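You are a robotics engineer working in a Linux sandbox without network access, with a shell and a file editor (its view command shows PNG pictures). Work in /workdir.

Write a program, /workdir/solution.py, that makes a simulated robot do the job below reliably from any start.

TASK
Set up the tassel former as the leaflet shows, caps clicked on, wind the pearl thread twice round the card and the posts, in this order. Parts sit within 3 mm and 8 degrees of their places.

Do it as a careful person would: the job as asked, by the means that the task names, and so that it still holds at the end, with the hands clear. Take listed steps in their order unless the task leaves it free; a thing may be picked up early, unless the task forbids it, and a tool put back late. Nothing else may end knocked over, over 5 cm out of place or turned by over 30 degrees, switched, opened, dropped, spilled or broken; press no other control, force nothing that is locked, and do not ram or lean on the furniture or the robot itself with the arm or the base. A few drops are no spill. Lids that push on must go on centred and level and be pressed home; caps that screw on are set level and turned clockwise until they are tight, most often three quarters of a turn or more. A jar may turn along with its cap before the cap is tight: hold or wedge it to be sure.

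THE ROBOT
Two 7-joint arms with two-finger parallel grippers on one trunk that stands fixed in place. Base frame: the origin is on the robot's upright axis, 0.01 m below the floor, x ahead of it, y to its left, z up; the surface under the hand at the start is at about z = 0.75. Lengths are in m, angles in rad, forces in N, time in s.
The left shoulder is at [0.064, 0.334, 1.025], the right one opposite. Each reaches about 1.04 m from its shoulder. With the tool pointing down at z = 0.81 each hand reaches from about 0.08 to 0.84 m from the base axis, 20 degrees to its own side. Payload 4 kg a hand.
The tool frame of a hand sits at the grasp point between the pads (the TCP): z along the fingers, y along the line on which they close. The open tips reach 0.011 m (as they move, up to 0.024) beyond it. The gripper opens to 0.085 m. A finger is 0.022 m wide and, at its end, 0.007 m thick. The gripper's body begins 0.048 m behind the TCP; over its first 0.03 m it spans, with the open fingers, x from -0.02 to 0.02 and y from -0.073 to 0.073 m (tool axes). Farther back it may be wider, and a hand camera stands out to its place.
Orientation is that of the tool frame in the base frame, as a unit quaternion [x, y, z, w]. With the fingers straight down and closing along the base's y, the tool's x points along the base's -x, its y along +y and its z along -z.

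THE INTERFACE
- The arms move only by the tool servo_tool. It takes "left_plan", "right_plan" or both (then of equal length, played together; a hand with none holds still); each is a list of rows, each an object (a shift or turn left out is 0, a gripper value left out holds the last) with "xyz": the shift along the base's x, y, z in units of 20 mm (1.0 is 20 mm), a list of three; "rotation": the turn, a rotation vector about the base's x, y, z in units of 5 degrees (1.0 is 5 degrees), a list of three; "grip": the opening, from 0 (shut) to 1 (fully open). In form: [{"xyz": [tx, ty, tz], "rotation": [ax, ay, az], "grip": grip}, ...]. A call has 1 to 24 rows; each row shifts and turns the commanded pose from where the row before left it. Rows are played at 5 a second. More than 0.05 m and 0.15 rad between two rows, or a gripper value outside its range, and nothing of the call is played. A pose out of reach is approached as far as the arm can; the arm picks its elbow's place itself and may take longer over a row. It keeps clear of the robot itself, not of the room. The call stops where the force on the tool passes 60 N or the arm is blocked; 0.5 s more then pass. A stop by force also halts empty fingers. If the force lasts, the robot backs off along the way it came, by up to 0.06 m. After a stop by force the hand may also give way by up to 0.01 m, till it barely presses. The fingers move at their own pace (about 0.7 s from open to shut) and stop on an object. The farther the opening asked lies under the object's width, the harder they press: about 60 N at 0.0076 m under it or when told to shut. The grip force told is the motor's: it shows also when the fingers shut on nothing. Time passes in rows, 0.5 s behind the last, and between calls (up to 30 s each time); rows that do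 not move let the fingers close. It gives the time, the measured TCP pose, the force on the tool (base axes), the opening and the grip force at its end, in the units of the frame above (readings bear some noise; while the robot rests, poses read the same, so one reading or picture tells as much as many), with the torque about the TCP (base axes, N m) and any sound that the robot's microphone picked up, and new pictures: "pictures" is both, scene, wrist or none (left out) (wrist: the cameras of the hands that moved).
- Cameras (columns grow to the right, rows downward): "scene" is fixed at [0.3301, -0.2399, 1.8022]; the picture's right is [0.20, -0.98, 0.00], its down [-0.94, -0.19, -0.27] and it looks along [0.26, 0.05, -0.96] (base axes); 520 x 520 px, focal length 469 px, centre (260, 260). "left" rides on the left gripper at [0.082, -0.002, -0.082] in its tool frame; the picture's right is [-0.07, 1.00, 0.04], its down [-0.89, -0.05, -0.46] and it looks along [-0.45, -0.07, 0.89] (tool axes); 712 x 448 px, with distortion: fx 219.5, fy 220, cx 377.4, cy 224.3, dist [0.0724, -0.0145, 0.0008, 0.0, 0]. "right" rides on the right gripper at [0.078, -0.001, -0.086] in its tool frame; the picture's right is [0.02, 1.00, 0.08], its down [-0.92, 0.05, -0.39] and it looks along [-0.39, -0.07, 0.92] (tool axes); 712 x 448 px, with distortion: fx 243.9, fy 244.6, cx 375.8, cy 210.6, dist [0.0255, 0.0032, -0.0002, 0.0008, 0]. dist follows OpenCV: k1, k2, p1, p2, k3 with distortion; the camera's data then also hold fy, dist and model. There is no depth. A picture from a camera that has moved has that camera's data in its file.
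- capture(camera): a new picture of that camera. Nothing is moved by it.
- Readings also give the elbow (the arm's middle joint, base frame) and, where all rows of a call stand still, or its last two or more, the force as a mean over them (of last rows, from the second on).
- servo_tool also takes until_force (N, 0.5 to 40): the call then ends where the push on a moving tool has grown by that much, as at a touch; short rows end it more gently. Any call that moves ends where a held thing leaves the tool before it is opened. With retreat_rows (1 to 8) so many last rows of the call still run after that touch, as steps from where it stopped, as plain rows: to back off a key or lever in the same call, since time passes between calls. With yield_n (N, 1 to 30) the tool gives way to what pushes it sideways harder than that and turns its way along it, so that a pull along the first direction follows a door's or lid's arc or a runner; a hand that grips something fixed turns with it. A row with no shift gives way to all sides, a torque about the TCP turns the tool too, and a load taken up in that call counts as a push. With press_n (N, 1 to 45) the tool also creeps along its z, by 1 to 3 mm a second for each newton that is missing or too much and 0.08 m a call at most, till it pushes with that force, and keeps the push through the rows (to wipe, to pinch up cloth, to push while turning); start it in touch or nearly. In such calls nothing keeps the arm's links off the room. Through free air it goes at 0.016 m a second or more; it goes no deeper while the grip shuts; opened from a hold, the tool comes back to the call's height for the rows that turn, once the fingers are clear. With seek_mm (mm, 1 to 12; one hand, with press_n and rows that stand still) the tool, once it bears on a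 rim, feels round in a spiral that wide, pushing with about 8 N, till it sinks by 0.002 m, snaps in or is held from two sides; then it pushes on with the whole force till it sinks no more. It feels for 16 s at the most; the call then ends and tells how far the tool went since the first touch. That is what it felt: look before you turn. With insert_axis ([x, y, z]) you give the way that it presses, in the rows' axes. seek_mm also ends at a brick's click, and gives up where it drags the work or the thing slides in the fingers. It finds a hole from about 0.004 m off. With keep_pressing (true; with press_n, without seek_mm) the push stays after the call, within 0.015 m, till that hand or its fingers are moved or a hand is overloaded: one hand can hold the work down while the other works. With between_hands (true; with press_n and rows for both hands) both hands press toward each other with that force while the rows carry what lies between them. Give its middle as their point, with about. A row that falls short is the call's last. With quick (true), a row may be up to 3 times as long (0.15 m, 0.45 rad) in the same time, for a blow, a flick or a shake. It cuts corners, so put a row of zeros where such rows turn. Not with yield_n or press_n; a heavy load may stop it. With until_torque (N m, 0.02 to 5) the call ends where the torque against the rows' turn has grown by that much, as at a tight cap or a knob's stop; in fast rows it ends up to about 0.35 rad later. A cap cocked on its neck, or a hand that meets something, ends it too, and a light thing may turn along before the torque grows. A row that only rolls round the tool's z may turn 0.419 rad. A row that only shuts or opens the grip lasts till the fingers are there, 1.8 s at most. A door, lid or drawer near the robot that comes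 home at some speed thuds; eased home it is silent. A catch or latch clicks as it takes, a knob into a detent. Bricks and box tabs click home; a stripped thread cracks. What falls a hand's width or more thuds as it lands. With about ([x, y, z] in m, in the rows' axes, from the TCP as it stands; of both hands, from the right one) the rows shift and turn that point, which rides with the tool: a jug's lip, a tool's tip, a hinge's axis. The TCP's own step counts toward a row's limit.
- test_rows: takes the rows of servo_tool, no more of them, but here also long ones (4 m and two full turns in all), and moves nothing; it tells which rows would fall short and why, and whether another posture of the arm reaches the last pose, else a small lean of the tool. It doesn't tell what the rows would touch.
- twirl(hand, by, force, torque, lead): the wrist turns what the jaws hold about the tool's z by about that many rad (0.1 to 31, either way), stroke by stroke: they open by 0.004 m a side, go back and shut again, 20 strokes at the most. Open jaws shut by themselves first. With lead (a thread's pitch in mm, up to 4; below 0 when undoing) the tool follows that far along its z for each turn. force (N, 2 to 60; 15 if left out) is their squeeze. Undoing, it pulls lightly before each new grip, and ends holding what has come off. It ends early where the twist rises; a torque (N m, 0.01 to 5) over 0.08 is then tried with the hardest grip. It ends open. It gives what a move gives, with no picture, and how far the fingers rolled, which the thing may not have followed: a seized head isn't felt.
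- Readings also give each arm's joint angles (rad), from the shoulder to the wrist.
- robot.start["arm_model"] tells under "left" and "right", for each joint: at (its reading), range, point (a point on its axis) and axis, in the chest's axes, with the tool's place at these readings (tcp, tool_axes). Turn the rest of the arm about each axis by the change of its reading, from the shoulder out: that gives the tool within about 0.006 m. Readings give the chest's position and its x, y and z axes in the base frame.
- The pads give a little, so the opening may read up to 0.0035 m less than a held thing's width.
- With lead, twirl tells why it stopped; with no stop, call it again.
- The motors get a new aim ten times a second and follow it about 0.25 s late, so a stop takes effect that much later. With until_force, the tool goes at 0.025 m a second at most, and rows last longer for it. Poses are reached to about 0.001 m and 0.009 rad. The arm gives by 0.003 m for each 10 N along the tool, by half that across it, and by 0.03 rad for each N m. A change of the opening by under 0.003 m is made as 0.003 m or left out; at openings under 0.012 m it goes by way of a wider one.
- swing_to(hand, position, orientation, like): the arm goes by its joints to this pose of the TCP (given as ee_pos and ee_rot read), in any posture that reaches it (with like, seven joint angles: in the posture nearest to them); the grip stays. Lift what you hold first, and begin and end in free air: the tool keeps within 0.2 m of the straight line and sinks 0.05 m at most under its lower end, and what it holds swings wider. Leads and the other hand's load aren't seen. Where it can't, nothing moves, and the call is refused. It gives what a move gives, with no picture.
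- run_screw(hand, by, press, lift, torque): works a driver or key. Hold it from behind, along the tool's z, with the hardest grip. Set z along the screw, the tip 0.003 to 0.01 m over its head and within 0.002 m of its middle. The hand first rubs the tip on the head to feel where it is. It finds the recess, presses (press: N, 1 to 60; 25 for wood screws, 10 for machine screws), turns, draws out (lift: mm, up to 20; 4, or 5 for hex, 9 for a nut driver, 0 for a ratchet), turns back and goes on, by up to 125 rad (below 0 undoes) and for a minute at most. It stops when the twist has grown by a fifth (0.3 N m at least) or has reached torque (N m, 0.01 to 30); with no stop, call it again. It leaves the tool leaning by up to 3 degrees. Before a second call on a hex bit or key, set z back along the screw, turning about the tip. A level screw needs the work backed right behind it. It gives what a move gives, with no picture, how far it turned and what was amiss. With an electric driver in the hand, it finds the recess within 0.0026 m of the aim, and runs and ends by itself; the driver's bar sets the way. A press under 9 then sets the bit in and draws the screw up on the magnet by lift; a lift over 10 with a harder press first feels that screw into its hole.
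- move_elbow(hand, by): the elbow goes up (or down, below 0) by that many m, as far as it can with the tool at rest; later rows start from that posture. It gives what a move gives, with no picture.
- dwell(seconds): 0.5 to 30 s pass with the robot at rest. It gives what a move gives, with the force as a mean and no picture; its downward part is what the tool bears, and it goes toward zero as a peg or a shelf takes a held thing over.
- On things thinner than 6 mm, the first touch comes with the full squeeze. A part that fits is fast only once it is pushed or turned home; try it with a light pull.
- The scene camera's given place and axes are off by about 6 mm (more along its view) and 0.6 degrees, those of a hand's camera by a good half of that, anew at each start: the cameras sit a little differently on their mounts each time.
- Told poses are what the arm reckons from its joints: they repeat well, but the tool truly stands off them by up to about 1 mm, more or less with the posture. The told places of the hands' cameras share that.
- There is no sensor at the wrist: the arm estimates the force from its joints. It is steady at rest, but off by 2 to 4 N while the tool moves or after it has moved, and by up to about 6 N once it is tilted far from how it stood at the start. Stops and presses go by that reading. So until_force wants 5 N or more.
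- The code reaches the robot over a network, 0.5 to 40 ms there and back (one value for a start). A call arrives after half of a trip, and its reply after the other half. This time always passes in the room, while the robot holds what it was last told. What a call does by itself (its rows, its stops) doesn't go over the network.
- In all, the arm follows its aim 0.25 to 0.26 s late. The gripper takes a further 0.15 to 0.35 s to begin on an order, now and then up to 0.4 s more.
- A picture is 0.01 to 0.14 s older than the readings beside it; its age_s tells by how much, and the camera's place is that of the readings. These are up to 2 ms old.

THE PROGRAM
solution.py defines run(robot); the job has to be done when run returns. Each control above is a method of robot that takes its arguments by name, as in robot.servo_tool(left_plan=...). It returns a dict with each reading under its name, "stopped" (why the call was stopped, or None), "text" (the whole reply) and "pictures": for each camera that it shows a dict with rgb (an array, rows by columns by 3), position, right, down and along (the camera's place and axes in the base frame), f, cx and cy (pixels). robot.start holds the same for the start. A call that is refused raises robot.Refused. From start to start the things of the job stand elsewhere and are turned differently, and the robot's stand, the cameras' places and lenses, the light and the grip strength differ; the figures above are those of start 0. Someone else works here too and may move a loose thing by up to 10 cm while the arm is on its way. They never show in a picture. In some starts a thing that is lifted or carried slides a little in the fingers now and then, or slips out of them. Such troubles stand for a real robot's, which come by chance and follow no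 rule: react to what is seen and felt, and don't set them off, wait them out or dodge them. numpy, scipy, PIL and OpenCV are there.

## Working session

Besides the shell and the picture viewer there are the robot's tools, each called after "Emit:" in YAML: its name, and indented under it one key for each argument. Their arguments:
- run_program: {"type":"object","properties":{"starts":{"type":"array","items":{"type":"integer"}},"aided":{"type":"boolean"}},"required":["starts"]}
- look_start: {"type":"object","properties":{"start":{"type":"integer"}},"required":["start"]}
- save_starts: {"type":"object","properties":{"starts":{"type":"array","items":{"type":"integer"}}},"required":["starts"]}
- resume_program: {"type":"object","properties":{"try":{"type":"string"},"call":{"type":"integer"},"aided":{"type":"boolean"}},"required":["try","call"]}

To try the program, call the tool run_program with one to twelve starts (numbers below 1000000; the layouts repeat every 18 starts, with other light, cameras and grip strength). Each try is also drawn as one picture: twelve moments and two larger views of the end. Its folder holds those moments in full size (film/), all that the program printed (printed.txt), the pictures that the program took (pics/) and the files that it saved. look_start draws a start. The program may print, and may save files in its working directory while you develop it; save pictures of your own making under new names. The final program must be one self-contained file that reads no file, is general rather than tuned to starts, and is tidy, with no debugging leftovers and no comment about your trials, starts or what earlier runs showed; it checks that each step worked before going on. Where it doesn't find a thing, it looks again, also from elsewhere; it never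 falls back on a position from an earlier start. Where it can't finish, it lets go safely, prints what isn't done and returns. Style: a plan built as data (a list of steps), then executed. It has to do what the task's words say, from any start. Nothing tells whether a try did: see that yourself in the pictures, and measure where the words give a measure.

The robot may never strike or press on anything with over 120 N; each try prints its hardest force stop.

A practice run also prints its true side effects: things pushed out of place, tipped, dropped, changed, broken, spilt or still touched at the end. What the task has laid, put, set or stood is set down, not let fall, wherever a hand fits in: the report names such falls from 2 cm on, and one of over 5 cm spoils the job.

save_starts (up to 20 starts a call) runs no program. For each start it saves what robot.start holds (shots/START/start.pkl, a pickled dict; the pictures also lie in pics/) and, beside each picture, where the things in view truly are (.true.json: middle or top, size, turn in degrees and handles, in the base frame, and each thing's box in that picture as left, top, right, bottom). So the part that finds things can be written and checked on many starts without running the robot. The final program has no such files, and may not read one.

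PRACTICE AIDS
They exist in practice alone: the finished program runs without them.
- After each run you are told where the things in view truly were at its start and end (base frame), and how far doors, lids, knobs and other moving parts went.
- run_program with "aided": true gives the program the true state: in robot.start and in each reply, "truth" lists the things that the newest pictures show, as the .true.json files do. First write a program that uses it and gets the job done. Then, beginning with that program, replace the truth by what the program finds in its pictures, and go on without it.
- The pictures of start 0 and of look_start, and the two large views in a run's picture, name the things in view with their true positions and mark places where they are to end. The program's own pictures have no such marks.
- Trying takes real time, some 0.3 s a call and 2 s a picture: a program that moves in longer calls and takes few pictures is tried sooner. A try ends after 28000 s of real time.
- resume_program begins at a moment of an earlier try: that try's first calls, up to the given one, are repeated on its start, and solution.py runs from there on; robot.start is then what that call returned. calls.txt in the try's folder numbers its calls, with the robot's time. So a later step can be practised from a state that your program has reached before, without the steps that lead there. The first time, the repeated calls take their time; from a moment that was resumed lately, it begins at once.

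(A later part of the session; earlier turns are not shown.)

```bash
cd /workdir; cat src/f_job.py | head -420
```

```text
# ---------------------------------------------------------------- the job

# Where the board may be looked for from: the camera's place, heading and lean.
OUTLOOKS = [((0.55, -0.17, 1.15), 0, 26), ((0.5, -0.42, 1.15), 0, 30), ((0.55, 0.08, 1.13), 25, 32)]
# Views of the board, with the camera's place in the board's frame. The first has bare table behind the fingers.
TOUR = {
    "right": [((-0.15, -0.1, 0.29), 0, 38), ((-0.08, 0.14, 0.29), -15, 30), ((-0.03, 0.02, 0.29), 80, 25),
              ((-0.03, -0.28, 0.3), 65, 32), ((-0.06, -0.17, 0.3), 0, 34), ((0, -0.04, 0.28), 0, 28)],
    "left": [((-0.15, 0.17, 0.29), 0, 38), ((-0.03, 0.17, 0.29), -75, 42), ((-0.02, 0.3, 0.3), -10, 36),
             ((-0.02, 0.48, 0.33), 0, 36)],
}
FRONT_VIEWS = [(-0.9, 0.45), (-0.9, -0.45)]
# Sideways tries, in mm, when a part meets the rim of its guide.
FEELERS = [(0, 0), (0, 1.1), (0, -1.1), (1.3, 0), (-1.3, 0), (1.1, 1.3), (-1.1, -1.3), (1.1, -1.3), (-1.1, 1.3),
           (0, 2.3), (0, -2.3), (0, 3.5), (0, -3.5), (2.5, 0), (-2.5, 0)]
# Bearings of the bead from the stand, counted on through the turns. The thread comes from the left and
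# behind; it has made two full turns when it runs on in that direction, to the right and a little forward.
WINDING_START, WINDING_END = 90, -90 - 2 * 360


class Job:
    def __init__(self, robot):
        reading = dict(robot.start)
        self.arms = self.right, self.left = Arm(robot, reading, "right"), Arm(robot, reading, "left")
        self.right.other, self.left.other = self.left, self.right
        self.bench = self.lost_at = self.stuck = None
        self.clicked, self.wound = set(), WINDING_START

    # ------------------------------------------------------------ moving

    @staticmethod
    def rest_pose(arm):
        return frame([0.47, arm.side * 0.4 - 0.06, 0.99], attitude(0, 22))

    def is_parked(self, *arms):
        return all(norm(arm.pose - self.rest_pose(arm)) < 0.05 for arm in arms or self.arms)

    def park(self, *arms):
        for arm in arms or self.arms:
            if not self.is_parked(arm):
                self.travel(arm, self.rest_pose(arm), FULLY_OPEN)

    def travel(self, arm, goal, gap=None, step=0.035):
        """Go up, across and down to the goal, as low and as straight as the things in the way allow."""
        if arm.twisted and not arm.part:
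            arm.go(raised(arm.pose, WORK_HEIGHT + 0.25 - arm.pose[2, 3]), 0.02)
            arm.swing(self.rest_pose(arm))
        start, carried = arm.pose, arm.boxes() + arm.boxes(gap)
        if arm.part:
            carried = arm.boxes() + arm.part.shape.placed(arm.hold)
        obstacles = self.bench.obstacles(arm.part) + arm.other.placed()
        aside = np.cross(Z, (goal - start)[:3, 3])
        levels = self.bench.table + np.arange(0.05, 0.33, 0.015)
        drawbacks = levels + (norm(aside) > 0.15 and not arm.part) * (levels < self.bench.table + 0.15)
        ends = []
        for pose in (start, goal):
            above = np.array([pose] + [raised(pose, max(level - pose[2, 3], 0)) for level in levels])
            ends.append(above[np.isfinite(arm.strain(arm.eased(above[1:]), 0.04)).cumprod().cumsum()])
        routes = []
        for i, detour in sorted(itertools.product(range(len(levels)), span(0.12, 0.04)),
                                key=lambda choice: drawbacks[choice[0]] + 0.8 * abs(choice[1])):
            up, over = ends[0][i], ends[1][i]
            middle = (up + over)[:3, 3] / 2 + detour * unit(aside)
            middle[2] = max(middle[2], levels[i])
            via = frame(middle, attitude(*(arm.angles(up) + arm.angles(over)) / 2))
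            way = arm.eased(np.array([up] + arm.between(up, via, 0.012) + arm.between(via, over, 0.012)))
            if np.isfinite(arm.strain(way, 0.06)).all():
                routes.append((min(clearance(way, carried, obstacles).min(),
                                   clearance(way, carried, self.bench.ground()).min() - 0.012), up, via, over))
                if routes[-1][0] > 0.013:
                    break
        room, up, via, over = max(routes, key=lambda route: round(route[0], 3), default=(0, None, None, None))
        if room < 0.002:
            stash("noway", arm=arm.name, goal=goal, gap=gap)  #DEV
            raise Trouble(f"there is no free way for the {arm.name} hand")
        slow = min(step, 0.02)
        legs = [(up, slow), (up, 1), (via, step), (over, step), (over, 1), (goal, slow)]
        if gap and gap > arm.gap + 0.004 and norm(up - start) > 0.004:
            arm.move([legs.pop(0)])
        arm.move(legs, gap)

    def look_from(self, arm, choices, keep_free=()):
        """A picture from the best of the choices (drawback, camera's place, heading, lean), or None."""
        poses = np.array([arm.aimed(*choice[1:]) for choice in choices])
        room = clearance(poses, arm.boxes(FULLY_OPEN),
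                         [*self.bench.obstacles(), *self.bench.ground(), *arm.other.placed(), *keep_free])
        costs = np.where(room > 0.025, [choice[0] for choice in choices] + arm.strain(poses, -0.05), np.inf)
        if not np.isfinite(costs.min()):
            return None
        self.travel(arm, poses[costs.argmin()], FULLY_OPEN)
        return arm.look()

    def look_round(self, place, height, directions):
        """Pictures of a place from above it, each from a slope (ahead, left) as the nearer arm sees it."""
        arm = self.left if place[1] > 0.1 else self.right
        self.park(arm.other)
        straight, views = bearing(place - arm.shoulder), []
        for ahead, left in directions:
            choices = [(3 * abs(back) + 10 * more + abs(swerve) / 60,
                        place + (height + more) * carry(turn(Z, straight + swerve), [ahead - back, left, 1]),
                        straight + swerve, 15 - 0.7 * np.arctan(ahead - back) / DEG)
                       for back in (-0.4, -0.2, 0, 0.2, 0.4, 0.7) for more in (0, 0.03, 0.06, 0.1, 0.14)
                       for swerve in span(45, 15)]
            views.append(self.look_from(arm, choices))
        if not any(views):
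            raise Trouble("the hand cannot get its camera there")
        return [view for view in views if view]

    def watch(self, arm, descent):
        """Bring the hand's camera to where it sees the stand and the other hand's part from the side."""
        stand, holder, choices = self.bench.stand, arm.other, []
        skin, gripper = carry(holder.pose @ holder.hold, holder.part.shape.skin), holder.placed()
        top = max(skin[:, 2].mean() - stand[2, 3] + 0.025, 0.165)
        for distance, height, lean, turned in lattice(np.arange(0.18, 0.4, 0.03), np.arange(0.17, 0.35, 0.02),
                                                      (50, 56, 62, 68, 74), range(10, 101, 10)):
            direction = bearing(stand[:3, 0]) - arm.side * turned
            heading, eye = np.clip(direction, -50, 50), stand[:3, 3] + carry(turn(Z, direction), [-distance, 0, height])
            top_in_sight = height - distance * np.cos((direction - heading) * DEG) * np.tan((76 - lean) * DEG)
            if top < top_in_sight < top + 0.045 and abs(direction - heading) < 36:
                aslant = abs(wrap(direction - bearing(holder.pose[:3, 1]), 180))
                drawback = aslant / 15 if holder.part.kind == "card" else abs(aslant - 28) / 35
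                drawback += 8 * (distance + height) + (lean - 50) / 60 + 0.3 / (0.05 + in_sight(eye, skin, gripper))
                choices.append((drawback, eye, heading, lean))
        view = self.look_from(arm, choices, holder.placed(raised(holder.pose, -descent - 0.01)))
        if view is None:
            raise Trouble("there is no place to watch the stand from")
        note("watch", carry(inv(stand) @ arm.pose, arm.eye), arm.angles(arm.pose), in_sight(carry(arm.pose, arm.eye), skin, gripper))  #DEV
        return view

    # ------------------------------------------------------------ looking

    def tour(self, arm, finger_views=None):
        """Pictures of this arm's half of the work; a list given is filled with pictures of the fingers."""
        views = []
        for eye, heading, lean in TOUR[arm.name]:
            view = self.look_from(arm, [(30 * abs(back), carry(self.bench.board, eye) - back * X, heading,
                                         lean + 150 * back) for back in span(0.12, 0.03)])
            if view and finger_views == []:
                arm.grip(0.02)
                finger_views += [copy.copy(view), arm.look()]
            views += [view] if view else []
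        return views

    def survey(self):
        """Find the board, the stand, the leaflet and the parts, and learn the cameras' errors."""
        for arm in (self.left, self.right):
            arm.swing(self.rest_pose(arm))
        for eye, heading, lean in OUTLOOKS:
            self.right.go(self.right.aimed(eye, heading, lean), 0.04)
            outlook = self.right.look()
            bench = self.bench = Bench.discover(outlook)
            if bench:
                break
        else:
            raise Trouble("the board with the stand is not to be seen")
        fingers = []
        views = [outlook] + self.tour(self.right, fingers)
        bench.calibrate(views, fingers, known=False)
        if not bench.find_leaflet(views):
            raise Trouble("the leaflet is not to be seen")
        stash("survey", views)  #DEV
        note("stand", versus("stand", bench.stand), "scale", bench.scale, self.right.camera.mount[:3, 3] / MM)  #DEV
        # The card shows only its edge from up here: its holder counts as filled until it is looked at closely.
        bench.parts.append(Part("card", bench.shapes["card"], raised(bench.holders()[2][0], 32 * bench.k)))
        for kind in ("post", "post", "cap", "cap", "collar", "collar"):
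            part = bench.search(views, kind, bench.board[:3, 3], 0.42, POSTURES[kind][:1])
            note("survey", kind, bench.last[:5], part and versus(kind, part.pose))  #DEV
            bench.parts += [part] if part else []
        self.park(self.right)
        fingers = []
        views = self.tour(self.left, fingers)
        seen_by_left = copy.copy(bench)
        seen_by_left.calibrate(views, fingers, known=True)
        self.left.correct((bench.board - seen_by_left.board)[:3, 3])
        note("offset", self.left.offset / MM)  #DEV
        bead = bench.search(views, "bead", carry(bench.board, [0.1, 0.42, 0]), 0.4, POSTURES["bead"])
        note("survey bead", bench.last[:5], bead and versus("bead", bead.pose))  #DEV
        bench.parts += [bead] if bead else []
        self.park(self.left)

    def hunt(self, kind):
        """Look for a part that is not where it was: near where it went missing, then everywhere."""
        bench = self.bench

        def looks():
            if self.lost_at is not None:
                place, self.lost_at = np.r_[self.lost_at[:2], bench.table], None
                yield self.look_round(place, 0.31, [(-0.35, 0.35), (-0.35, -0.35), (0.05, 0)]), place, 0.25
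            for arm in self.arms:
                self.park(arm.other)
                yield self.tour(arm), carry(bench.board, [0, 0.2 * arm.side + 0.1, 0]), 0.5

        for views, middle, reach in looks():
            stash("hunt " + kind, views, middle=middle, reach=reach)  #DEV
            part = bench.search(views, kind, middle, reach, POSTURES[kind])
            note("hunt", kind, bench.last[:6], part and versus(kind, part.pose))  #DEV
            if part:
                bench.parts.append(part)
                return

    def inspect(self, part):
        """Look closely at how a part lies now."""
        bench = self.bench
        directions = [(-0.4, 0.55), (-0.4, -0.55)] + [(0.5, 0)] * (part.kind in ("cap", "card"))
        for _ in range(3):
            views = self.look_round(part.place, 0.17, directions)
            stash("inspect " + part.kind, views, part)  #DEV
            bench.parts.remove(part)
            bench.prepare(views, part.kind)
            postures = [posture for posture in POSTURES[part.kind]
                        if part.kind == "cap" or abs(abs(posture[0][2, 2]) - abs(part.pose[2, 2])) < 0.75]
            merit, pose = bench.fit(views, part.shape, part.place, postures or POSTURES[part.kind])
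            note("inspect", part.kind, bench.last, versus(part.kind, pose))  #DEV
            if merit < SURE:
                other = bench.search(views, part.kind, part.place, 0.14, POSTURES[part.kind])
                note(" search", bench.last[:5], other and versus(part.kind, other.pose))  #DEV
                if other and (other.merit > merit + 0.1 or merit < FOUND):
                    merit, pose = other.merit, other.pose
            show("inspect", views[:2], part.shape, pose)  #DEV
            if merit < FOUND:
                self.lost_at = part.place
                raise Trouble(f"the {part.kind} is not where it was")
            skin, moved = carry(pose, part.shape.skin), norm(pose[:3, 3] - part.place)
            sunk = min(bench.floor(skin).min(), bench.board[2, 3]) - skin[:, 2].min()
            part.merit, part.pose = merit, raised(pose, max(sunk, 0))
            bench.parts.append(part)
            if moved < 0.025:
                break
        return views

    def register(self, views):
        """Find the stand anew in the first picture, and bring the other pictures in line with it."""
        bench, main = self.bench, views[0]
        mounted = [(part.shape, inv(bench.stand) @ part.pose) for part in bench.parts
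                   if part.seat is not None and part.kind == "post"]
        others = [box for part in bench.parts if part.seat is None or part.kind != "post" for box in part.boxes]
        for view in views:
            view.expect("green", others + bench.leaflet)

        def state(x):
            return nudged(bench.stand, [*x[:3], 0, 0, x[3]]), nudged(bench.board, [*x[4:6], x[2], 0, 0, x[6]])

        def sightings(view, pose, stand, board):
            things = [(bench.shapes["stand"], stand), (bench.shapes["board"], board)]
            things += [(shape, stand @ local) for shape, local in mounted]
            return [(view, shape, inv(pose) @ where) for shape, where in things]

        stand, board = state(settle(lambda x: sightings(main, main.pose, *state(x)),
                                    [0.003, 0.003, 0.0001, 0.02, 0.003, 0.003, 0.01], (6, 4, 2.5, 1.5)))
        note(" register", versus("stand", stand), [support([v], bench.shapes["stand"], stand[None])[0] for v in views])  #DEV
        if support(views, bench.shapes["stand"], stand[None])[0] < FOUND:
            merit, top, _ = max((find_rectangle(view, stand[:3, 3] + 0.012 * Z, 0.12, (0.05, 0.07), span(60, 2),
                                                [bench.scale], 0.002) for view in views), key=first)
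            if merit > FOUND:
                bench.put_stand(raised(top, -0.012))
            raise Trouble("the stand is not where it was")
        bench.board = board
        bench.put_stand(stand)
        for view in views[1:]:
            shift = settle(lambda x: sightings(view, nudged(view.pose, x), stand, board),
                           spread(1, 1, 1, 0.15, 0.15, 0.15))
            view.told = nudged(view.pose, shift) @ inv(view.camera.mount)

    def measure_hold(self, arm, views):
        """See how the held part sits in the fingers."""
        part = arm.part
        part.pose = arm.pose @ arm.hold
        stash("held " + part.kind, views, part)  #DEV
        self.register(views)
        self.bench.prepare(views, part.kind, part)
        axes = arm.pose[:3, :3]
        grip = arm.pose @ frame((tip_reach(arm.gap) - 0.008) * Z)
        slides = lattice(span(6, 2), [0], span(6, 3), [0], span(12, 2 if part.kind in ("post", "card") else 6), [0])
        if part.kind == "cap":
            slides = slides[slides[:, 4] == 0]
        poses = nudged(grip, slides * spread(1, 1, 1, 1, 1, 1), axes) @ inv(grip) @ part.pose
        doubt = spread(1.2, 0.3, 1.2, 0.3, 1.5, 0.3)
        unlikely = 0.09 * np.tanh(norm(slides * [1, 1, 1, 0, 0.5, 0], axis=1) / 6)
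        part.pose = refine(views, part.shape, climb(views, part.shape, poses, doubt, axes, unlikely), doubt, axes)
        note(" held", (inv(arm.pose) @ part.pose - arm.hold)[:3, 3] / MM, Rotation.from_matrix((inv(arm.pose) @ part.pose @ inv(arm.hold))[:3, :3]).as_rotvec() / DEG, versus(part.kind, part.pose), [support([view], part.shape, part.pose[None])[0] for view in views])  #DEV
        show("held", views, part.shape, part.pose)  #DEV
        arm.hold = inv(arm.pose) @ part.pose

    # ------------------------------------------------------------ taking and setting down

    def pick(self, part, grasp, views):
        """Take the part, after a last look at it from just above, and lift it a little."""
        arm = grasp.arm
        part.misses += 1
        self.park(arm.other)
        self.travel(arm, raised(grasp.pick, 0.04), grasp.opening)
        close = arm.look()
        self.bench.prepare([close], part.kind, part)
        hold = inv(grasp.pick) @ part.pose
        level = spread(0.7, 0.7, 0.01, 0.01, 0.01, 0.01 if part.kind in ROUND else 1)
        part.pose = refine([close] + views[-1:], part.shape, part.pose, level)
        note(" over", versus(part.kind, part.pose), support([close], part.shape, part.pose[None]))  #DEV
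        show("over", [close], part.shape, part.pose)  #DEV
        if support([close], part.shape, part.pose[None])[0] < -0.15:
            raise Trouble(f"the {part.kind} is no longer under the hand")
        goal = part.pose @ inv(hold)
        if arm.go(goal, 0.005, until_force=7):
            if arm.pose[2, 3] - goal[2, 3] > 0.002:
                raise Trouble(f"the fingers met something on their way to the {part.kind}")
            arm.go(raised(arm.pose, 0.0007))
        arm.grip(grasp.width - 0.004)
        note(" gap", arm.gap / MM, grasp.width / MM, (arm.pose - goal)[:3, 3] / MM)  #DEV
        if not max(0.4 * grasp.width, grasp.width - 0.003) < arm.gap < grasp.width + 0.0022:
            arm.grip(grasp.opening)
            raise Trouble(f"the fingers did not get the {part.kind} properly")
        arm.part, arm.width, arm.origin, arm.hold = part, grasp.width, part.pose, inv(arm.pose) @ part.pose
        arm.hold[1, 3] = 0
        arm.go(raised(arm.pose, 0.03), 0.01)

    @staticmethod
    def release(arm, rise):
        part, arm.part = arm.part, None
        part.pose = arm.pose @ arm.hold
        arm.grip(max(arm.gap + 0.007, 0.012))
        arm.move([(raised(arm.pose, 0.02), 0.008), (raised(arm.pose, rise), 0.02)])

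    def set_down(self, arm, put):
        self.travel(arm, raised(put, 0.03), step=0.012 if arm.part.kind == "bead" else 0.03)
        arm.move([(raised(put, 0.006), 0.005), (raised(put, -0.003), 0.0015)], until_force=5)
        self.release(arm, 0.06)

    def fetch(self, kind, plan):
        """Take a part by the grasp that plan(part) gives; where that is awkward, first lay the part anew."""
        bench = self.bench
        for laid in range(6):
            if self.stuck:
                (part, views), self.stuck = self.stuck, None
            else:
                if all(part.misses > 1 and part.merit < SURE for part in bench.loose(kind)):
                    self.hunt(kind)
                if not bench.loose(kind):
                    raise Trouble(f"no loose {kind} is to be seen")
                part = min(bench.loose(kind), key=lambda part: part.misses + getattr(plan(part), "cost", 9))
                views = self.inspect(part)
            stash("plan " + kind, views, part)  #DEV
            grasp = direct = plan(part)
            if not direct or not (laid or part.upright):
                grasp = cheapest(filter(None, [direct, plan_to_spot(bench, self.arms, part)]))
            if grasp is None:
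                part.misses += 1
                raise Trouble(f"the fingers cannot get at the {kind}")
            note(" plan", grasp is direct, grasp.arm.name, grasp.cost, grasp.arm.angles(grasp.pick), grasp.end_lean, grasp.opening / MM, grasp.short)  #DEV
            self.pick(part, grasp, views)
            if grasp is direct:
                return grasp
            self.set_down(grasp.arm, grasp.put)
            part.misses = 0
        raise Trouble(f"the {kind} does not come to lie as needed")

    def recover(self):
        """After a trouble: put back what is still held, and get both hands up."""
        for arm in self.arms:
            with contextlib.suppress(Trouble):
                if arm.holding and arm.part.kind != "bead":
                    back = arm.origin @ inv(arm.hold)
                    self.travel(arm, raised(back, 0.03))
                    if arm.part.kind in ("post", "card") and arm.origin[2, 2] > 0.9:
                        self.lower(arm, back, FEELERS, 0.018)
            with contextlib.suppress(Trouble):
                if arm.holding:
                    arm.go(raised(arm.pose, self.bench.table - arm.pose[2, 3]), 0.002, until_force=5)
                    self.release(arm, 0.06)
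            with contextlib.suppress(Trouble):
                if arm.part:
                    self.bench.parts.remove(arm.part)
                    self.lost_at, arm.part = arm.pose[:3, 3], None
                if arm.pose[2, 3] < WORK_HEIGHT + 0.12:
                    arm.go(raised(arm.pose, 0.05), 0.015)

    # ------------------------------------------------------------ building

    def seat_goal(self, arm, side):
        """The tool pose at which the held part is in its seat."""
        part = arm.part
        seat, now = seat_pose(self.bench, part.kind, side), arm.pose @ arm.hold
        if part.kind in ROUND:
            level = Rotation.align_vectors(Z, now[:3, 2])[0].as_matrix()
            return frame(seat[:3, 3], level @ now[:3, :3]) @ inv(arm.hold)
        alike = [seat @ turn(axis, 180) for axis in (0 * Z, X, Y, Z)]
        return min(alike, key=lambda pose: norm(pose[:3, :3] - now[:3, :3])) @ inv(arm.hold)

    def line_up(self, arm, side, side_view=None):
        """Hold the part over its seat, by what both cameras see; gives the tool pose at the seat."""
        hover = HANDLING[arm.part.kind].hover * self.bench.k
        for _ in range(4):
            self.measure_hold(arm, [arm.look(), side_view or arm.other.look()])
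            goal, side_view = self.seat_goal(arm, side), None
            over, skin = arm.eased(raised(goal, hover)[None])[0], carry(arm.hold, arm.part.shape.skin)
            if norm(carry(over, skin) - carry(arm.pose, skin), axis=1).max() < 0.003:
                break
            arm.go(over, 0.005)
        return goal

    def lower(self, arm, goal, feelers, entry, short=0):
        """Lower the held part along its guide, feeling for the way in. Tells whether it got there."""
        legs = [(entry - 0.008, 0.002), (short + 0.004, 0.005), (short or -0.003, 0.002)]
        for shift in feelers:
            aim = frame(self.bench.stand[:3, :2] @ shift * MM) @ goal
            arm.go(raised(aim, entry + 0.003), 0.003)
            for force in (6, 10, 15):
                left = arm.pose[2, 3] - goal[2, 3]
                arm.move([(raised(aim, left), 1)] + [(raised(aim, height), step) for height, step in legs
                                                     if height < left], until_force=force)
                left = arm.pose[2, 3] - goal[2, 3]
                note(" lower", shift, force, "left", left / MM, "entry", entry / MM, (arm.pose - aim)[:2, 3] / MM, arm.read("ft_force"))  #DEV
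                if left < short + 0.0045:
                    return True
                if left > entry - 0.005:
                    break
            arm.go(raised(arm.pose, max(entry + 0.007 - left, 0.003)), 0.005)
        return False

    @staticmethod
```

```bash
cd /workdir; sed -n 420,600p src/f_job.py; cat src/d_arm.py
```

```text
    @staticmethod
    def press(arm, top):
        """Press on a cap from above with the shut fingertips, till it is heard to click."""
        axes, lean = arm.pose[:3, :3], arm.angles(arm.pose)[1]
        touch = frame(top - axes @ [-min(0.6 * lean, 7.5) * MM, 0, tip_reach(0)], axes)
        arm.grip(0)
        for depth in (0.018, 0.028, 0.04):
            arm.go(raised(touch, 0.008), 0.008)
            arm.go(raised(touch, -depth), 0.003, until_force=40)
            note(" press", arm.clicked, (arm.pose - touch)[:3, 3] / MM, arm.read("ft_force"), str(arm.reading["stopped"])[:20])  #DEV
            arm.go(raised(arm.pose, depth + 0.008), 0.008)
            if arm.clicked:
                break

    def mount(self, kind, side):
        """Bring a part of this kind to its seat."""
        bench = self.bench
        grasp = self.fetch(kind, lambda part: plan_to_seat(bench, self.arms, part, side))
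        arm, hover, entry = grasp.arm, HANDLING[kind].hover * bench.k, HANDLING[kind].entry * bench.k
        self.travel(arm, raised(grasp.put, hover - grasp.short), step=0.03)
        side_view, arm.clicked = self.watch(arm.other, hover), False
        for feelers in (FEELERS[:1], FEELERS[:5], FEELERS):
            if self.lower(arm, self.line_up(arm, side, side_view), feelers, entry, grasp.short):
                break
            arm.go(raised(self.seat_goal(arm, side), hover), 0.005)
            side_view = None
        else:
            raise Trouble(f"the {kind} does not go into its place")
        arm.part.seat = side
        self.release(arm, max(bench.stand[2, 3] + 0.185 - arm.pose[2, 3], 0.03))
        if kind == "cap" and not arm.clicked:
            self.press(arm, carry(seat_pose(bench, kind, side), 10 * bench.k * Z))
        if kind == "cap" and arm.clicked:
            self.clicked.add(side)

    def is_seated(self, kind, side):
        """Look whether a part of this kind is in the seat; note one that is stuck on the way there."""
        bench = self.bench
        put = [part for part in bench.parts if (part.kind, part.seat) == (kind, side)]
        part = Part(kind, bench.shapes[kind], seat_pose(bench, kind, side))
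        bench.parts.append(part)
        try:
            views = self.look_round(part.place, 0.14, FRONT_VIEWS)
            bench.parts = [other for other in bench.parts if other not in put]
            stash("seated " + kind, views, part, side=side)  #DEV
            self.register(views)
        finally:
            bench.parts.remove(part)
        bench.prepare(views, kind)
        seat, doubt = seat_pose(bench, kind, side), spread(0.8, 0.8, 0.8, 1, 1, 1)
        heights = np.arange(0, HANDLING[kind].entry + 3, 1.5) * bench.k
        poses = np.array([raised(seat, height) for height in heights])
        rough = climb(views, part.shape, poses, doubt, unlikely=0.12 * (heights > 0))
        part.pose = refine(views, part.shape, rough, doubt)
        note(" SEATED", kind, versus(kind, part.pose), (part.pose - seat)[:3, 3] / MM, support(views, part.shape, part.pose[None]))  #DEV
        show("seated", views, part.shape, part.pose)  #DEV
        merit, high = support(views, part.shape, part.pose[None])[0], part.pose[2, 3] - seat[2, 3] > 0.003
        there = merit > 0.25
        if kind == "card":
            there, high = (high and merit > SURE, True) if bench.gap_is_open(views) else (merit > 0.2, False)
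            note(" gap", bench.last)  #DEV
        if not there:
            self.lost_at = part.place if put else self.lost_at
            return False
        bench.parts.append(part)
        if high or kind == "cap" and side not in self.clicked:
            self.stuck = part, views
            return False
        part.pose, part.seat = seat, side
        return True

    # ------------------------------------------------------------ winding

    def bead_bearing(self, bead):
        return self.wound + wrap(bearing(carry(inv(self.bench.stand), bead.place)) - self.wound)

    def bead_is_round(self):
        return any(self.bead_bearing(bead) < WINDING_END + 20 for bead in self.bench.loose("bead"))

    def wind(self):
        """Lead the bead clockwise round the former at the card's height, and lay it down beside it."""
        bench, arm = self.bench, self.right
        if self.bead_is_round():
            return
        grasp = self.fetch("bead", lambda bead: cheapest(grasps(bench, arm, bead, 0, 0)))
        bead, axes = arm.part, attitude(bearing(bench.stand[:3, 0]), 25)
        self.wound = self.bead_bearing(bead)
        bearings, places = winding_way(self.wound, min(self.wound - 1, WINDING_END))
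        self.travel(arm, frame(carry(bench.stand, places[0]) - axes @ arm.hold[:3, 3], axes), step=0.012)
        if abs(wrap(self.wound)) > 50:  # from behind the former, the gripper hides the stand
            self.register([arm.look()])
        poses = [frame(place - axes @ arm.hold[:3, 3], axes) for place in carry(bench.stand, places)]
        for start in range(1, len(poses), 12):
            self.wound = bearings[start:start + 12].mean()
            arm.move([(pose, 0.02) for pose in poses[start:start + 12]])
            note(" wind", self.wound, arm.gap / MM, arm.read("ft_force"))  #DEV
        self.wound = bearings[-1]
        for end in (104, 112, 120, 128):
            onward = frame(bench.stand[:3, 3], bench.board[:3, :3]) @ turn(Z, -end)
            spots = carry(onward, lattice([0.092, 0.1, 0.108], [0], [8.6 * bench.k]))
            laid = with_put(bench, bead, grasp._replace(cost=0, end_lean=38), spots, range(-15, 46, 15), 0.05)
            if laid.cost < 1.3:
                break
        note(" lay", end, laid.cost, (inv(bench.stand) @ laid.put)[:3, 3], arm.angles(laid.put))  #DEV
        self.set_down(arm, laid.put)

    def is_wound(self):
        """Look whether the bead lies beyond the second turn, the thread crosses the card and the caps are on."""
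        bench = self.bench
        if not self.bead_is_round():
            return False
        self.inspect(bench.loose("bead")[0])
        views = self.look_round(carry(bench.stand, 0.065 * Z), 0.14, FRONT_VIEWS)
        tops = self.look_round(carry(bench.stand, 0.13 * Z), 0.14, FRONT_VIEWS[:1])
        stash("wound", views + tops)  #DEV
        self.register(views + tops)
        show("wound", views + tops, bench.shapes["stand"], bench.stand, lift=0.05)  #DEV
        caps = []
        for cap in (part for part in bench.parts if part.kind == "cap" and part.seat is not None):
            bench.prepare(tops, "cap", cap)
            pose = climb(tops, cap.shape, cap.pose[None], spread(1, 1, 1, 1, 1, 1))
            caps.append(support(tops, cap.shape, pose[None])[0])
        note(" WOUND", self.bead_bearing(bench.loose("bead")[0]), caps, bench.strands(views), bench.last)  #DEV
        return self.bead_is_round() and bench.strands(views) > 0 and min(caps) > FOUND


class Step(NamedTuple):
    aim: str
    do: Callable
    check: Callable
    arguments: tuple = ()


PLAN = [
    Step("find the things", Job.survey, Job.is_parked),
    Step("right post in its socket", Job.mount, Job.is_seated, ("post", -1)),
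    Step("left post in its socket", Job.mount, Job.is_seated, ("post", 1)),
    Step("collar on the right post", Job.mount, Job.is_seated, ("collar", -1)),
    Step("collar on the left post", Job.mount, Job.is_seated, ("collar", 1)),
    Step("card in the grooves", Job.mount, Job.is_seated, ("card", 0)),
    Step("cap clicked on the right post", Job.mount, Job.is_seated, ("cap", -1)),
    Step("cap clicked on the left post", Job.mount, Job.is_seated, ("cap", 1)),
    Step("thread wound twice round the finished former", Job.wind, Job.is_wound),
    Step("hands clear", Job.park, Job.is_parked),
]
TRIES = 6


def attempt(job, step, action, times=1):
    """Run one of a step's actions; after each trouble, make things safe. Gives its result, or None."""
    for _ in range(times):
        try:
            return action(job, *step.arguments)
        except (Trouble, ValueError) as trouble:
            print(f"{step.aim}: {trouble}")
            job.recover()
    return None


def run(robot):
    job = Job(robot)
    for number, step in enumerate(PLAN):
        note("==", step.aim); stash("step %d" % number)  #DEV
        for _ in range(TRIES):
            attempt(job, step, step.do)
            if attempt(job, step, step.check, times=3):
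                break
        else:
            if job.bench:
                attempt(job, PLAN[-1], Job.park)
            print("Not done:", "; ".join(step.aim for step in PLAN[number:-1]))
            return
    print("The former is set up and the thread is wound twice round it.")


# ---------------------------------------------------------------- the arms

WRIST_TO_TCP, UPPER_ARM, FOREARM, STRETCH = 0.3095, 0.421, 0.3144, 0.7275
# How far the elbow may stand out to the side, in degrees about the line from shoulder to wrist.
SWIVELS = np.arange(10, 105, 0.5)
# The joint angles that are used: clear of the joints' ends, and of a straight shoulder, elbow or wrist.
JOINT_RANGES = np.array([(-2.8, 2.8), (0.25, 2), (-2.8, 2.8), (0.28, 2.42), (-0.7, 2.75), (0.55, 1.92), (-2.85, 2.85)])
FULLY_OPEN = 0.085


class Trouble(Exception):
    """Something did not go as planned; the step may be tried again."""


def attitude(heading, lean, roll=0):
    """Tool axes with the fingers leaning from straight down toward a heading, the camera on top."""
    angles = np.stack(np.broadcast_arrays(heading, roll, np.negative(lean)), -1)
    return Rotation.from_euler("ZXY", angles, degrees=True).as_matrix() * [1, -1, -1]


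def raised(pose, height):
    return frame(height * Z) @ pose


class Arm:
    """One arm with its gripper and camera, and the part that it holds."""

    def __init__(self, robot, reading, name):
        self.robot, self.reading, self.name = robot, reading, name
        self.side, self.offset = 1 if name == "left" else -1, np.zeros(3)
        upright, level = reading["arm_model"][name]["point"][:2]
        self.shoulder = reading["chest position"] + np.r_[upright[:2], level[2]] @ reading["chest axes"]
        picture = reading["pictures"][name]
        self.camera, self.eye = Camera(picture), carry(inv(self.pose), picture["position"])
        self.other = self.part = self.hold = self.width = self.origin = None
        self.clicked = False

    def call(self, control, **arguments):
        try:
            reply = getattr(self.robot, control)(**arguments)
        except self.robot.Refused as refusal:
            raise Trouble(f"{control} was refused: {refusal}") from None
        self.reading.update(reply)
        self.clicked |= any(sound in str(reply.get("heard")) for sound in ("snap", "click"))
        return reply

    def correct(self, offset):
        """From now on, take the arm to stand off its told place by this much."""
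        self.offset, self.shoulder = self.offset + offset, self.shoulder + offset

    def read(self, what):
        return np.array(self.reading[f"{self.name}_{what}"], float)

    @property
    def pose(self):
        return frame(self.read("ee_pos") + self.offset, Rotation.from_quat(self.read("ee_rot")).as_matrix())

    @property
    def gap(self):
        return float(self.read("finger_gap"))

    @property
    def holding(self):
        return self.part is not None and self.gap > max(0.4 * self.width, self.width - 0.0033)

    def boxes(self, gap=None):
        return gripper_boxes(self.gap if gap is None else gap, self.eye)

    def placed(self, pose=None):
        return [((self.pose if pose is None else pose) @ local, half) for local, half in self.boxes()]

    def angles(self, poses):
        """Heading, lean and roll, with the heading in the range that this wrist can turn through."""
        euler = Rotation.from_matrix(poses[..., :3, :3] * [1, -1, -1]).as_euler("ZXY", degrees=True)
        middle = -70 * self.side
        return np.stack([wrap(euler[..., 0] - middle) + middle, -euler[..., 2], euler[..., 1]], -1)

    def postures(self, poses, swivels):
        """The joint angles and the elbow's place for each tool pose and each swivel."""
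        wrist = (poses[:, :3, 3] - WRIST_TO_TCP * poses[:, :3, 2] - self.shoulder)[:, None]
        reach = np.clip(norm(wrist, axis=-1, keepdims=True), 0.2, UPPER_ARM + FOREARM - 1e-4)
        line, out = unit(wrist), unit(np.cross(Z, wrist))
        along = (UPPER_ARM ** 2 - FOREARM ** 2 + reach ** 2) / (2 * reach)
        swivels = np.reshape(swivels, (-1, 1)) * DEG
        across = np.cross(line, out) * np.cos(swivels) + self.side * out * np.sin(swivels)
        elbow = along * line + np.sqrt(UPPER_ARM ** 2 - along ** 2) * across
        hinge = np.cross(across, line)
        upper, fore = (np.stack([np.cross(hinge, link), hinge, link], -1)
                       for link in (unit(elbow), unit(reach * line - elbow)))
        hand = np.swapaxes(fore, -1, -2) @ poses[:, None, :3, :3] * [-1, -1, 1]

        def ball(axes, first_sign):
            return [first_sign * np.arctan2(axes[..., 1, 2], axes[..., 0, 2]), np.arccos(axes[..., 2, 2].clip(-1, 1)),
                    self.side * np.arctan2(axes[..., 2, 1], -axes[..., 2, 0])]

        bend = np.arccos((upper[..., 2] * fore[..., 2]).sum(-1))
        return np.stack(ball(upper, -self.side) + [bend] + ball(hand, self.side), -1), self.shoulder + elbow

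    @property
    def swivel(self):
        return SWIVELS[norm(self.postures(self.pose[None], SWIVELS)[1][0] - self.read("elbow"), axis=1).argmin()]

    def eased(self, poses, hold=None, part=None):
        """The poses, leaned by a few degrees about the held part's foot where the arm is too short for them."""
        hold, part = (hold, part) if part else (self.hold, self.part)
        pivots = (poses @ hold)[:, :3, 3] + part.shape.skin[:, 2].min() * Z if part else poses[:, :3, 3]
        home, back = self.shoulder - pivots, poses[:, :3, 3] - WRIST_TO_TCP * poses[:, :3, 2] - pivots
        a, b = norm(home, axis=1), norm(back, axis=1)
        now, widest = np.arccos(np.clip([(home * back).sum(1), (a * a + b * b - STRETCH ** 2) / 2] / a / b, -1, 1))
        turns = unit(np.cross(back, home)) * np.clip(now - widest, 0, 4.5 * DEG)[:, None]
        levers = poses[:, :3, 3] - pivots
        return nudged(poses, np.c_[Rotation.from_rotvec(turns).apply(levers) - levers, turns])

    def comfort(self, poses, swivels):
        """For each tool pose and each swivel, the least margin to any limit and how awkward it is."""
        joints, elbow = self.postures(poses, swivels)
        wrist = (poses[:, :3, 3] - WRIST_TO_TCP * poses[:, :3, 2])[:, None] + 0 * elbow
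        over_table = [elbow[..., 2] - WORK_HEIGHT - 0.16, wrist[..., 2] - WORK_HEIGHT - 0.1]
        under_shelf = [np.maximum(1.28 - joint[..., 2], 0.5 - joint[..., 0]) for joint in (elbow, wrist)]
        margins = np.concatenate([joints - JOINT_RANGES[:, 0], JOINT_RANGES[:, 1] - joints,
                                  8 * np.stack(over_table + under_shelf + [wrist[..., 0] - 0.18], -1)], -1)
        return margins.min(-1), (np.maximum(1 - margins / 0.45, 0) ** 2).sum(-1) + ((swivels - 55) / 80) ** 2

    def strain(self, poses, slack=0.0):
        """How awkward each tool pose is for this arm (inf: out of reach)."""
        margin, cost = self.comfort(poses, np.arange(20, 100, 15))
        heading = self.angles(poses)[:, 0] * -self.side
        fine = (margin > -slack) & (np.abs(heading[:, None] - 70) < 165)
        return np.where(fine, cost, np.inf).min(1) + ((heading - 30) / 150) ** 2

    def prepare(self, poses, may_move=True):
        """Move the elbow so that the arm gets as far along the poses as it can; tells how far to go.

        On its way the arm takes the postures that change its joints least, so the elbow drifts.
        """
        poses = np.array(poses)
        (joints, elbows), (margin, cost) = self.postures(poses, SWIVELS), self.comfort(poses, SWIVELS)
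        now = SWIVELS.searchsorted(self.swivel)
        fine = margin > min(-0.08, margin[0, now] - 0.02)
        fine[1:, [0, -1]] = False
        track = [[now] + [start for start in range(10, len(SWIVELS), 15)
                          if may_move and fine[0, min(start, now):max(start, now) + 1].all()]]
        for before, after in zip(joints, joints[1:]):
            track.append(norm(after - before[track[-1], None], axis=-1).argmin(1))
        visited = np.arange(len(poses))[:, None], np.array(track)
        counts = fine[visited].cumprod(0).sum(0) - 1
        bother = (visited[1][0] != now) * (0.3 if len(poses) > 8 else 10)
        best = np.lexsort((cost[visited].mean(0) / 2 + cost[visited][-1] + bother, -counts))[0]
        if counts[best] < 1:
            raise Trouble(f"the {self.name} arm has no posture for its way")
        if best:
            by = elbows[0, track[0][best], 2] - self.read("elbow")[2]
            self.call("move_elbow", hand=self.name, by=float(np.clip(by, -0.4, 0.4)))
            return len(poses) if self.twisted else self.prepare(poses, may_move=False)
        return counts[0] if counts[0] == len(poses) - 1 else max(1, 2 * counts[0] // 3)

    def aimed(self, eye, heading, lean):
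        """The tool pose that puts the camera at this place."""
        axes = attitude(heading, lean)
        return frame(eye - axes @ self.eye, axes)

    def between(self, start, end, step, at_least=0):
        """Poses from start to end, close enough together to be rows."""
        a, b = self.angles(start), self.angles(end)
        count = int(max(norm(end[:3, 3] - start[:3, 3]) / step, norm(b - a) / 7, at_least)) + 1
        return [frame(place, attitude(*angles)) for place, angles in
                zip(np.linspace(start[:3, 3], end[:3, 3], count + 1)[1:], np.linspace(a, b, count + 1)[1:])]

    def move(self, legs, gap=None, **options):
        """Go through legs of (pose, step). Tells whether the tool touched something on the way."""
        way, poses = [self.pose], [self.pose]
        for pose, step in legs:
            way += list(self.eased(np.array(self.between(way[-1], pose, step))))
        # A joint that is hurried lags, and the others make up for it, which throws the elbow off.
        haste = np.abs(wrap(np.diff(self.postures(np.array(way), [55, self.swivel])[0], axis=0) / DEG)).max((1, 2)) / 9
        for pose, count in zip(way[1:], haste):
            poses += self.between(poses[-1], pose, 0.045, min(count, 3))
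        grip = {} if gap is None else {"grip": gap / FULLY_OPEN}
        while len(poses) > 1:
            count = 24 if options or len(poses) < 7 or self.twisted else min(24, self.prepare(poses))
            rows = [{"xyz": ((b - a)[:3, 3] / 0.02).tolist(),
                     "rotation": (Rotation.from_matrix((b @ inv(a))[:3, :3]).as_rotvec() / DEG / 5).tolist(), **grip}
                    for a, b in zip(poses[:count], poses[1:])]
            reply, poses = self.call("servo_tool", **{f"{self.name}_plan": rows}, **options), poses[count:]
            if self.part is not None and not self.holding:
                raise Trouble(f"the {self.part.kind} slipped out of the fingers")
            if reply["stopped"] or any("out of reach" in key for key in reply):
                if "until_force" in options:
                    return True
                raise Trouble(f"the {self.name} arm did not get where it should")
        return False

    def go(self, pose, step=0.02, **options):
        return self.move([(pose, step)], **options)

    def grip(self, gap):
        self.call("servo_tool", **{f"{self.name}_plan": [{"grip": float(np.clip(gap / FULLY_OPEN, 0, 1))}]})

    def swing(self, pose):
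        self.call("swing_to", hand=self.name, position=pose[:3, 3].tolist(),
                  orientation=Rotation.from_matrix(pose[:3, :3]).as_quat().tolist(),
                  like=self.postures(pose[None], 55)[0][0, 0].tolist())

    @property
    def twisted(self):
        """Whether the arm is in none of the postures that are planned with."""
        return norm(self.postures(self.pose[None], SWIVELS)[0][0] - self.read("joint angles"), axis=1).min() > 1

    def look(self):
        picture = self.call("capture", camera=self.name)["pictures"][self.name]
        picture = dict(picture, position=picture["position"] + self.offset)
        return View(self.camera, picture, self.placed() + self.other.placed(), self.pose, self.gap)
```

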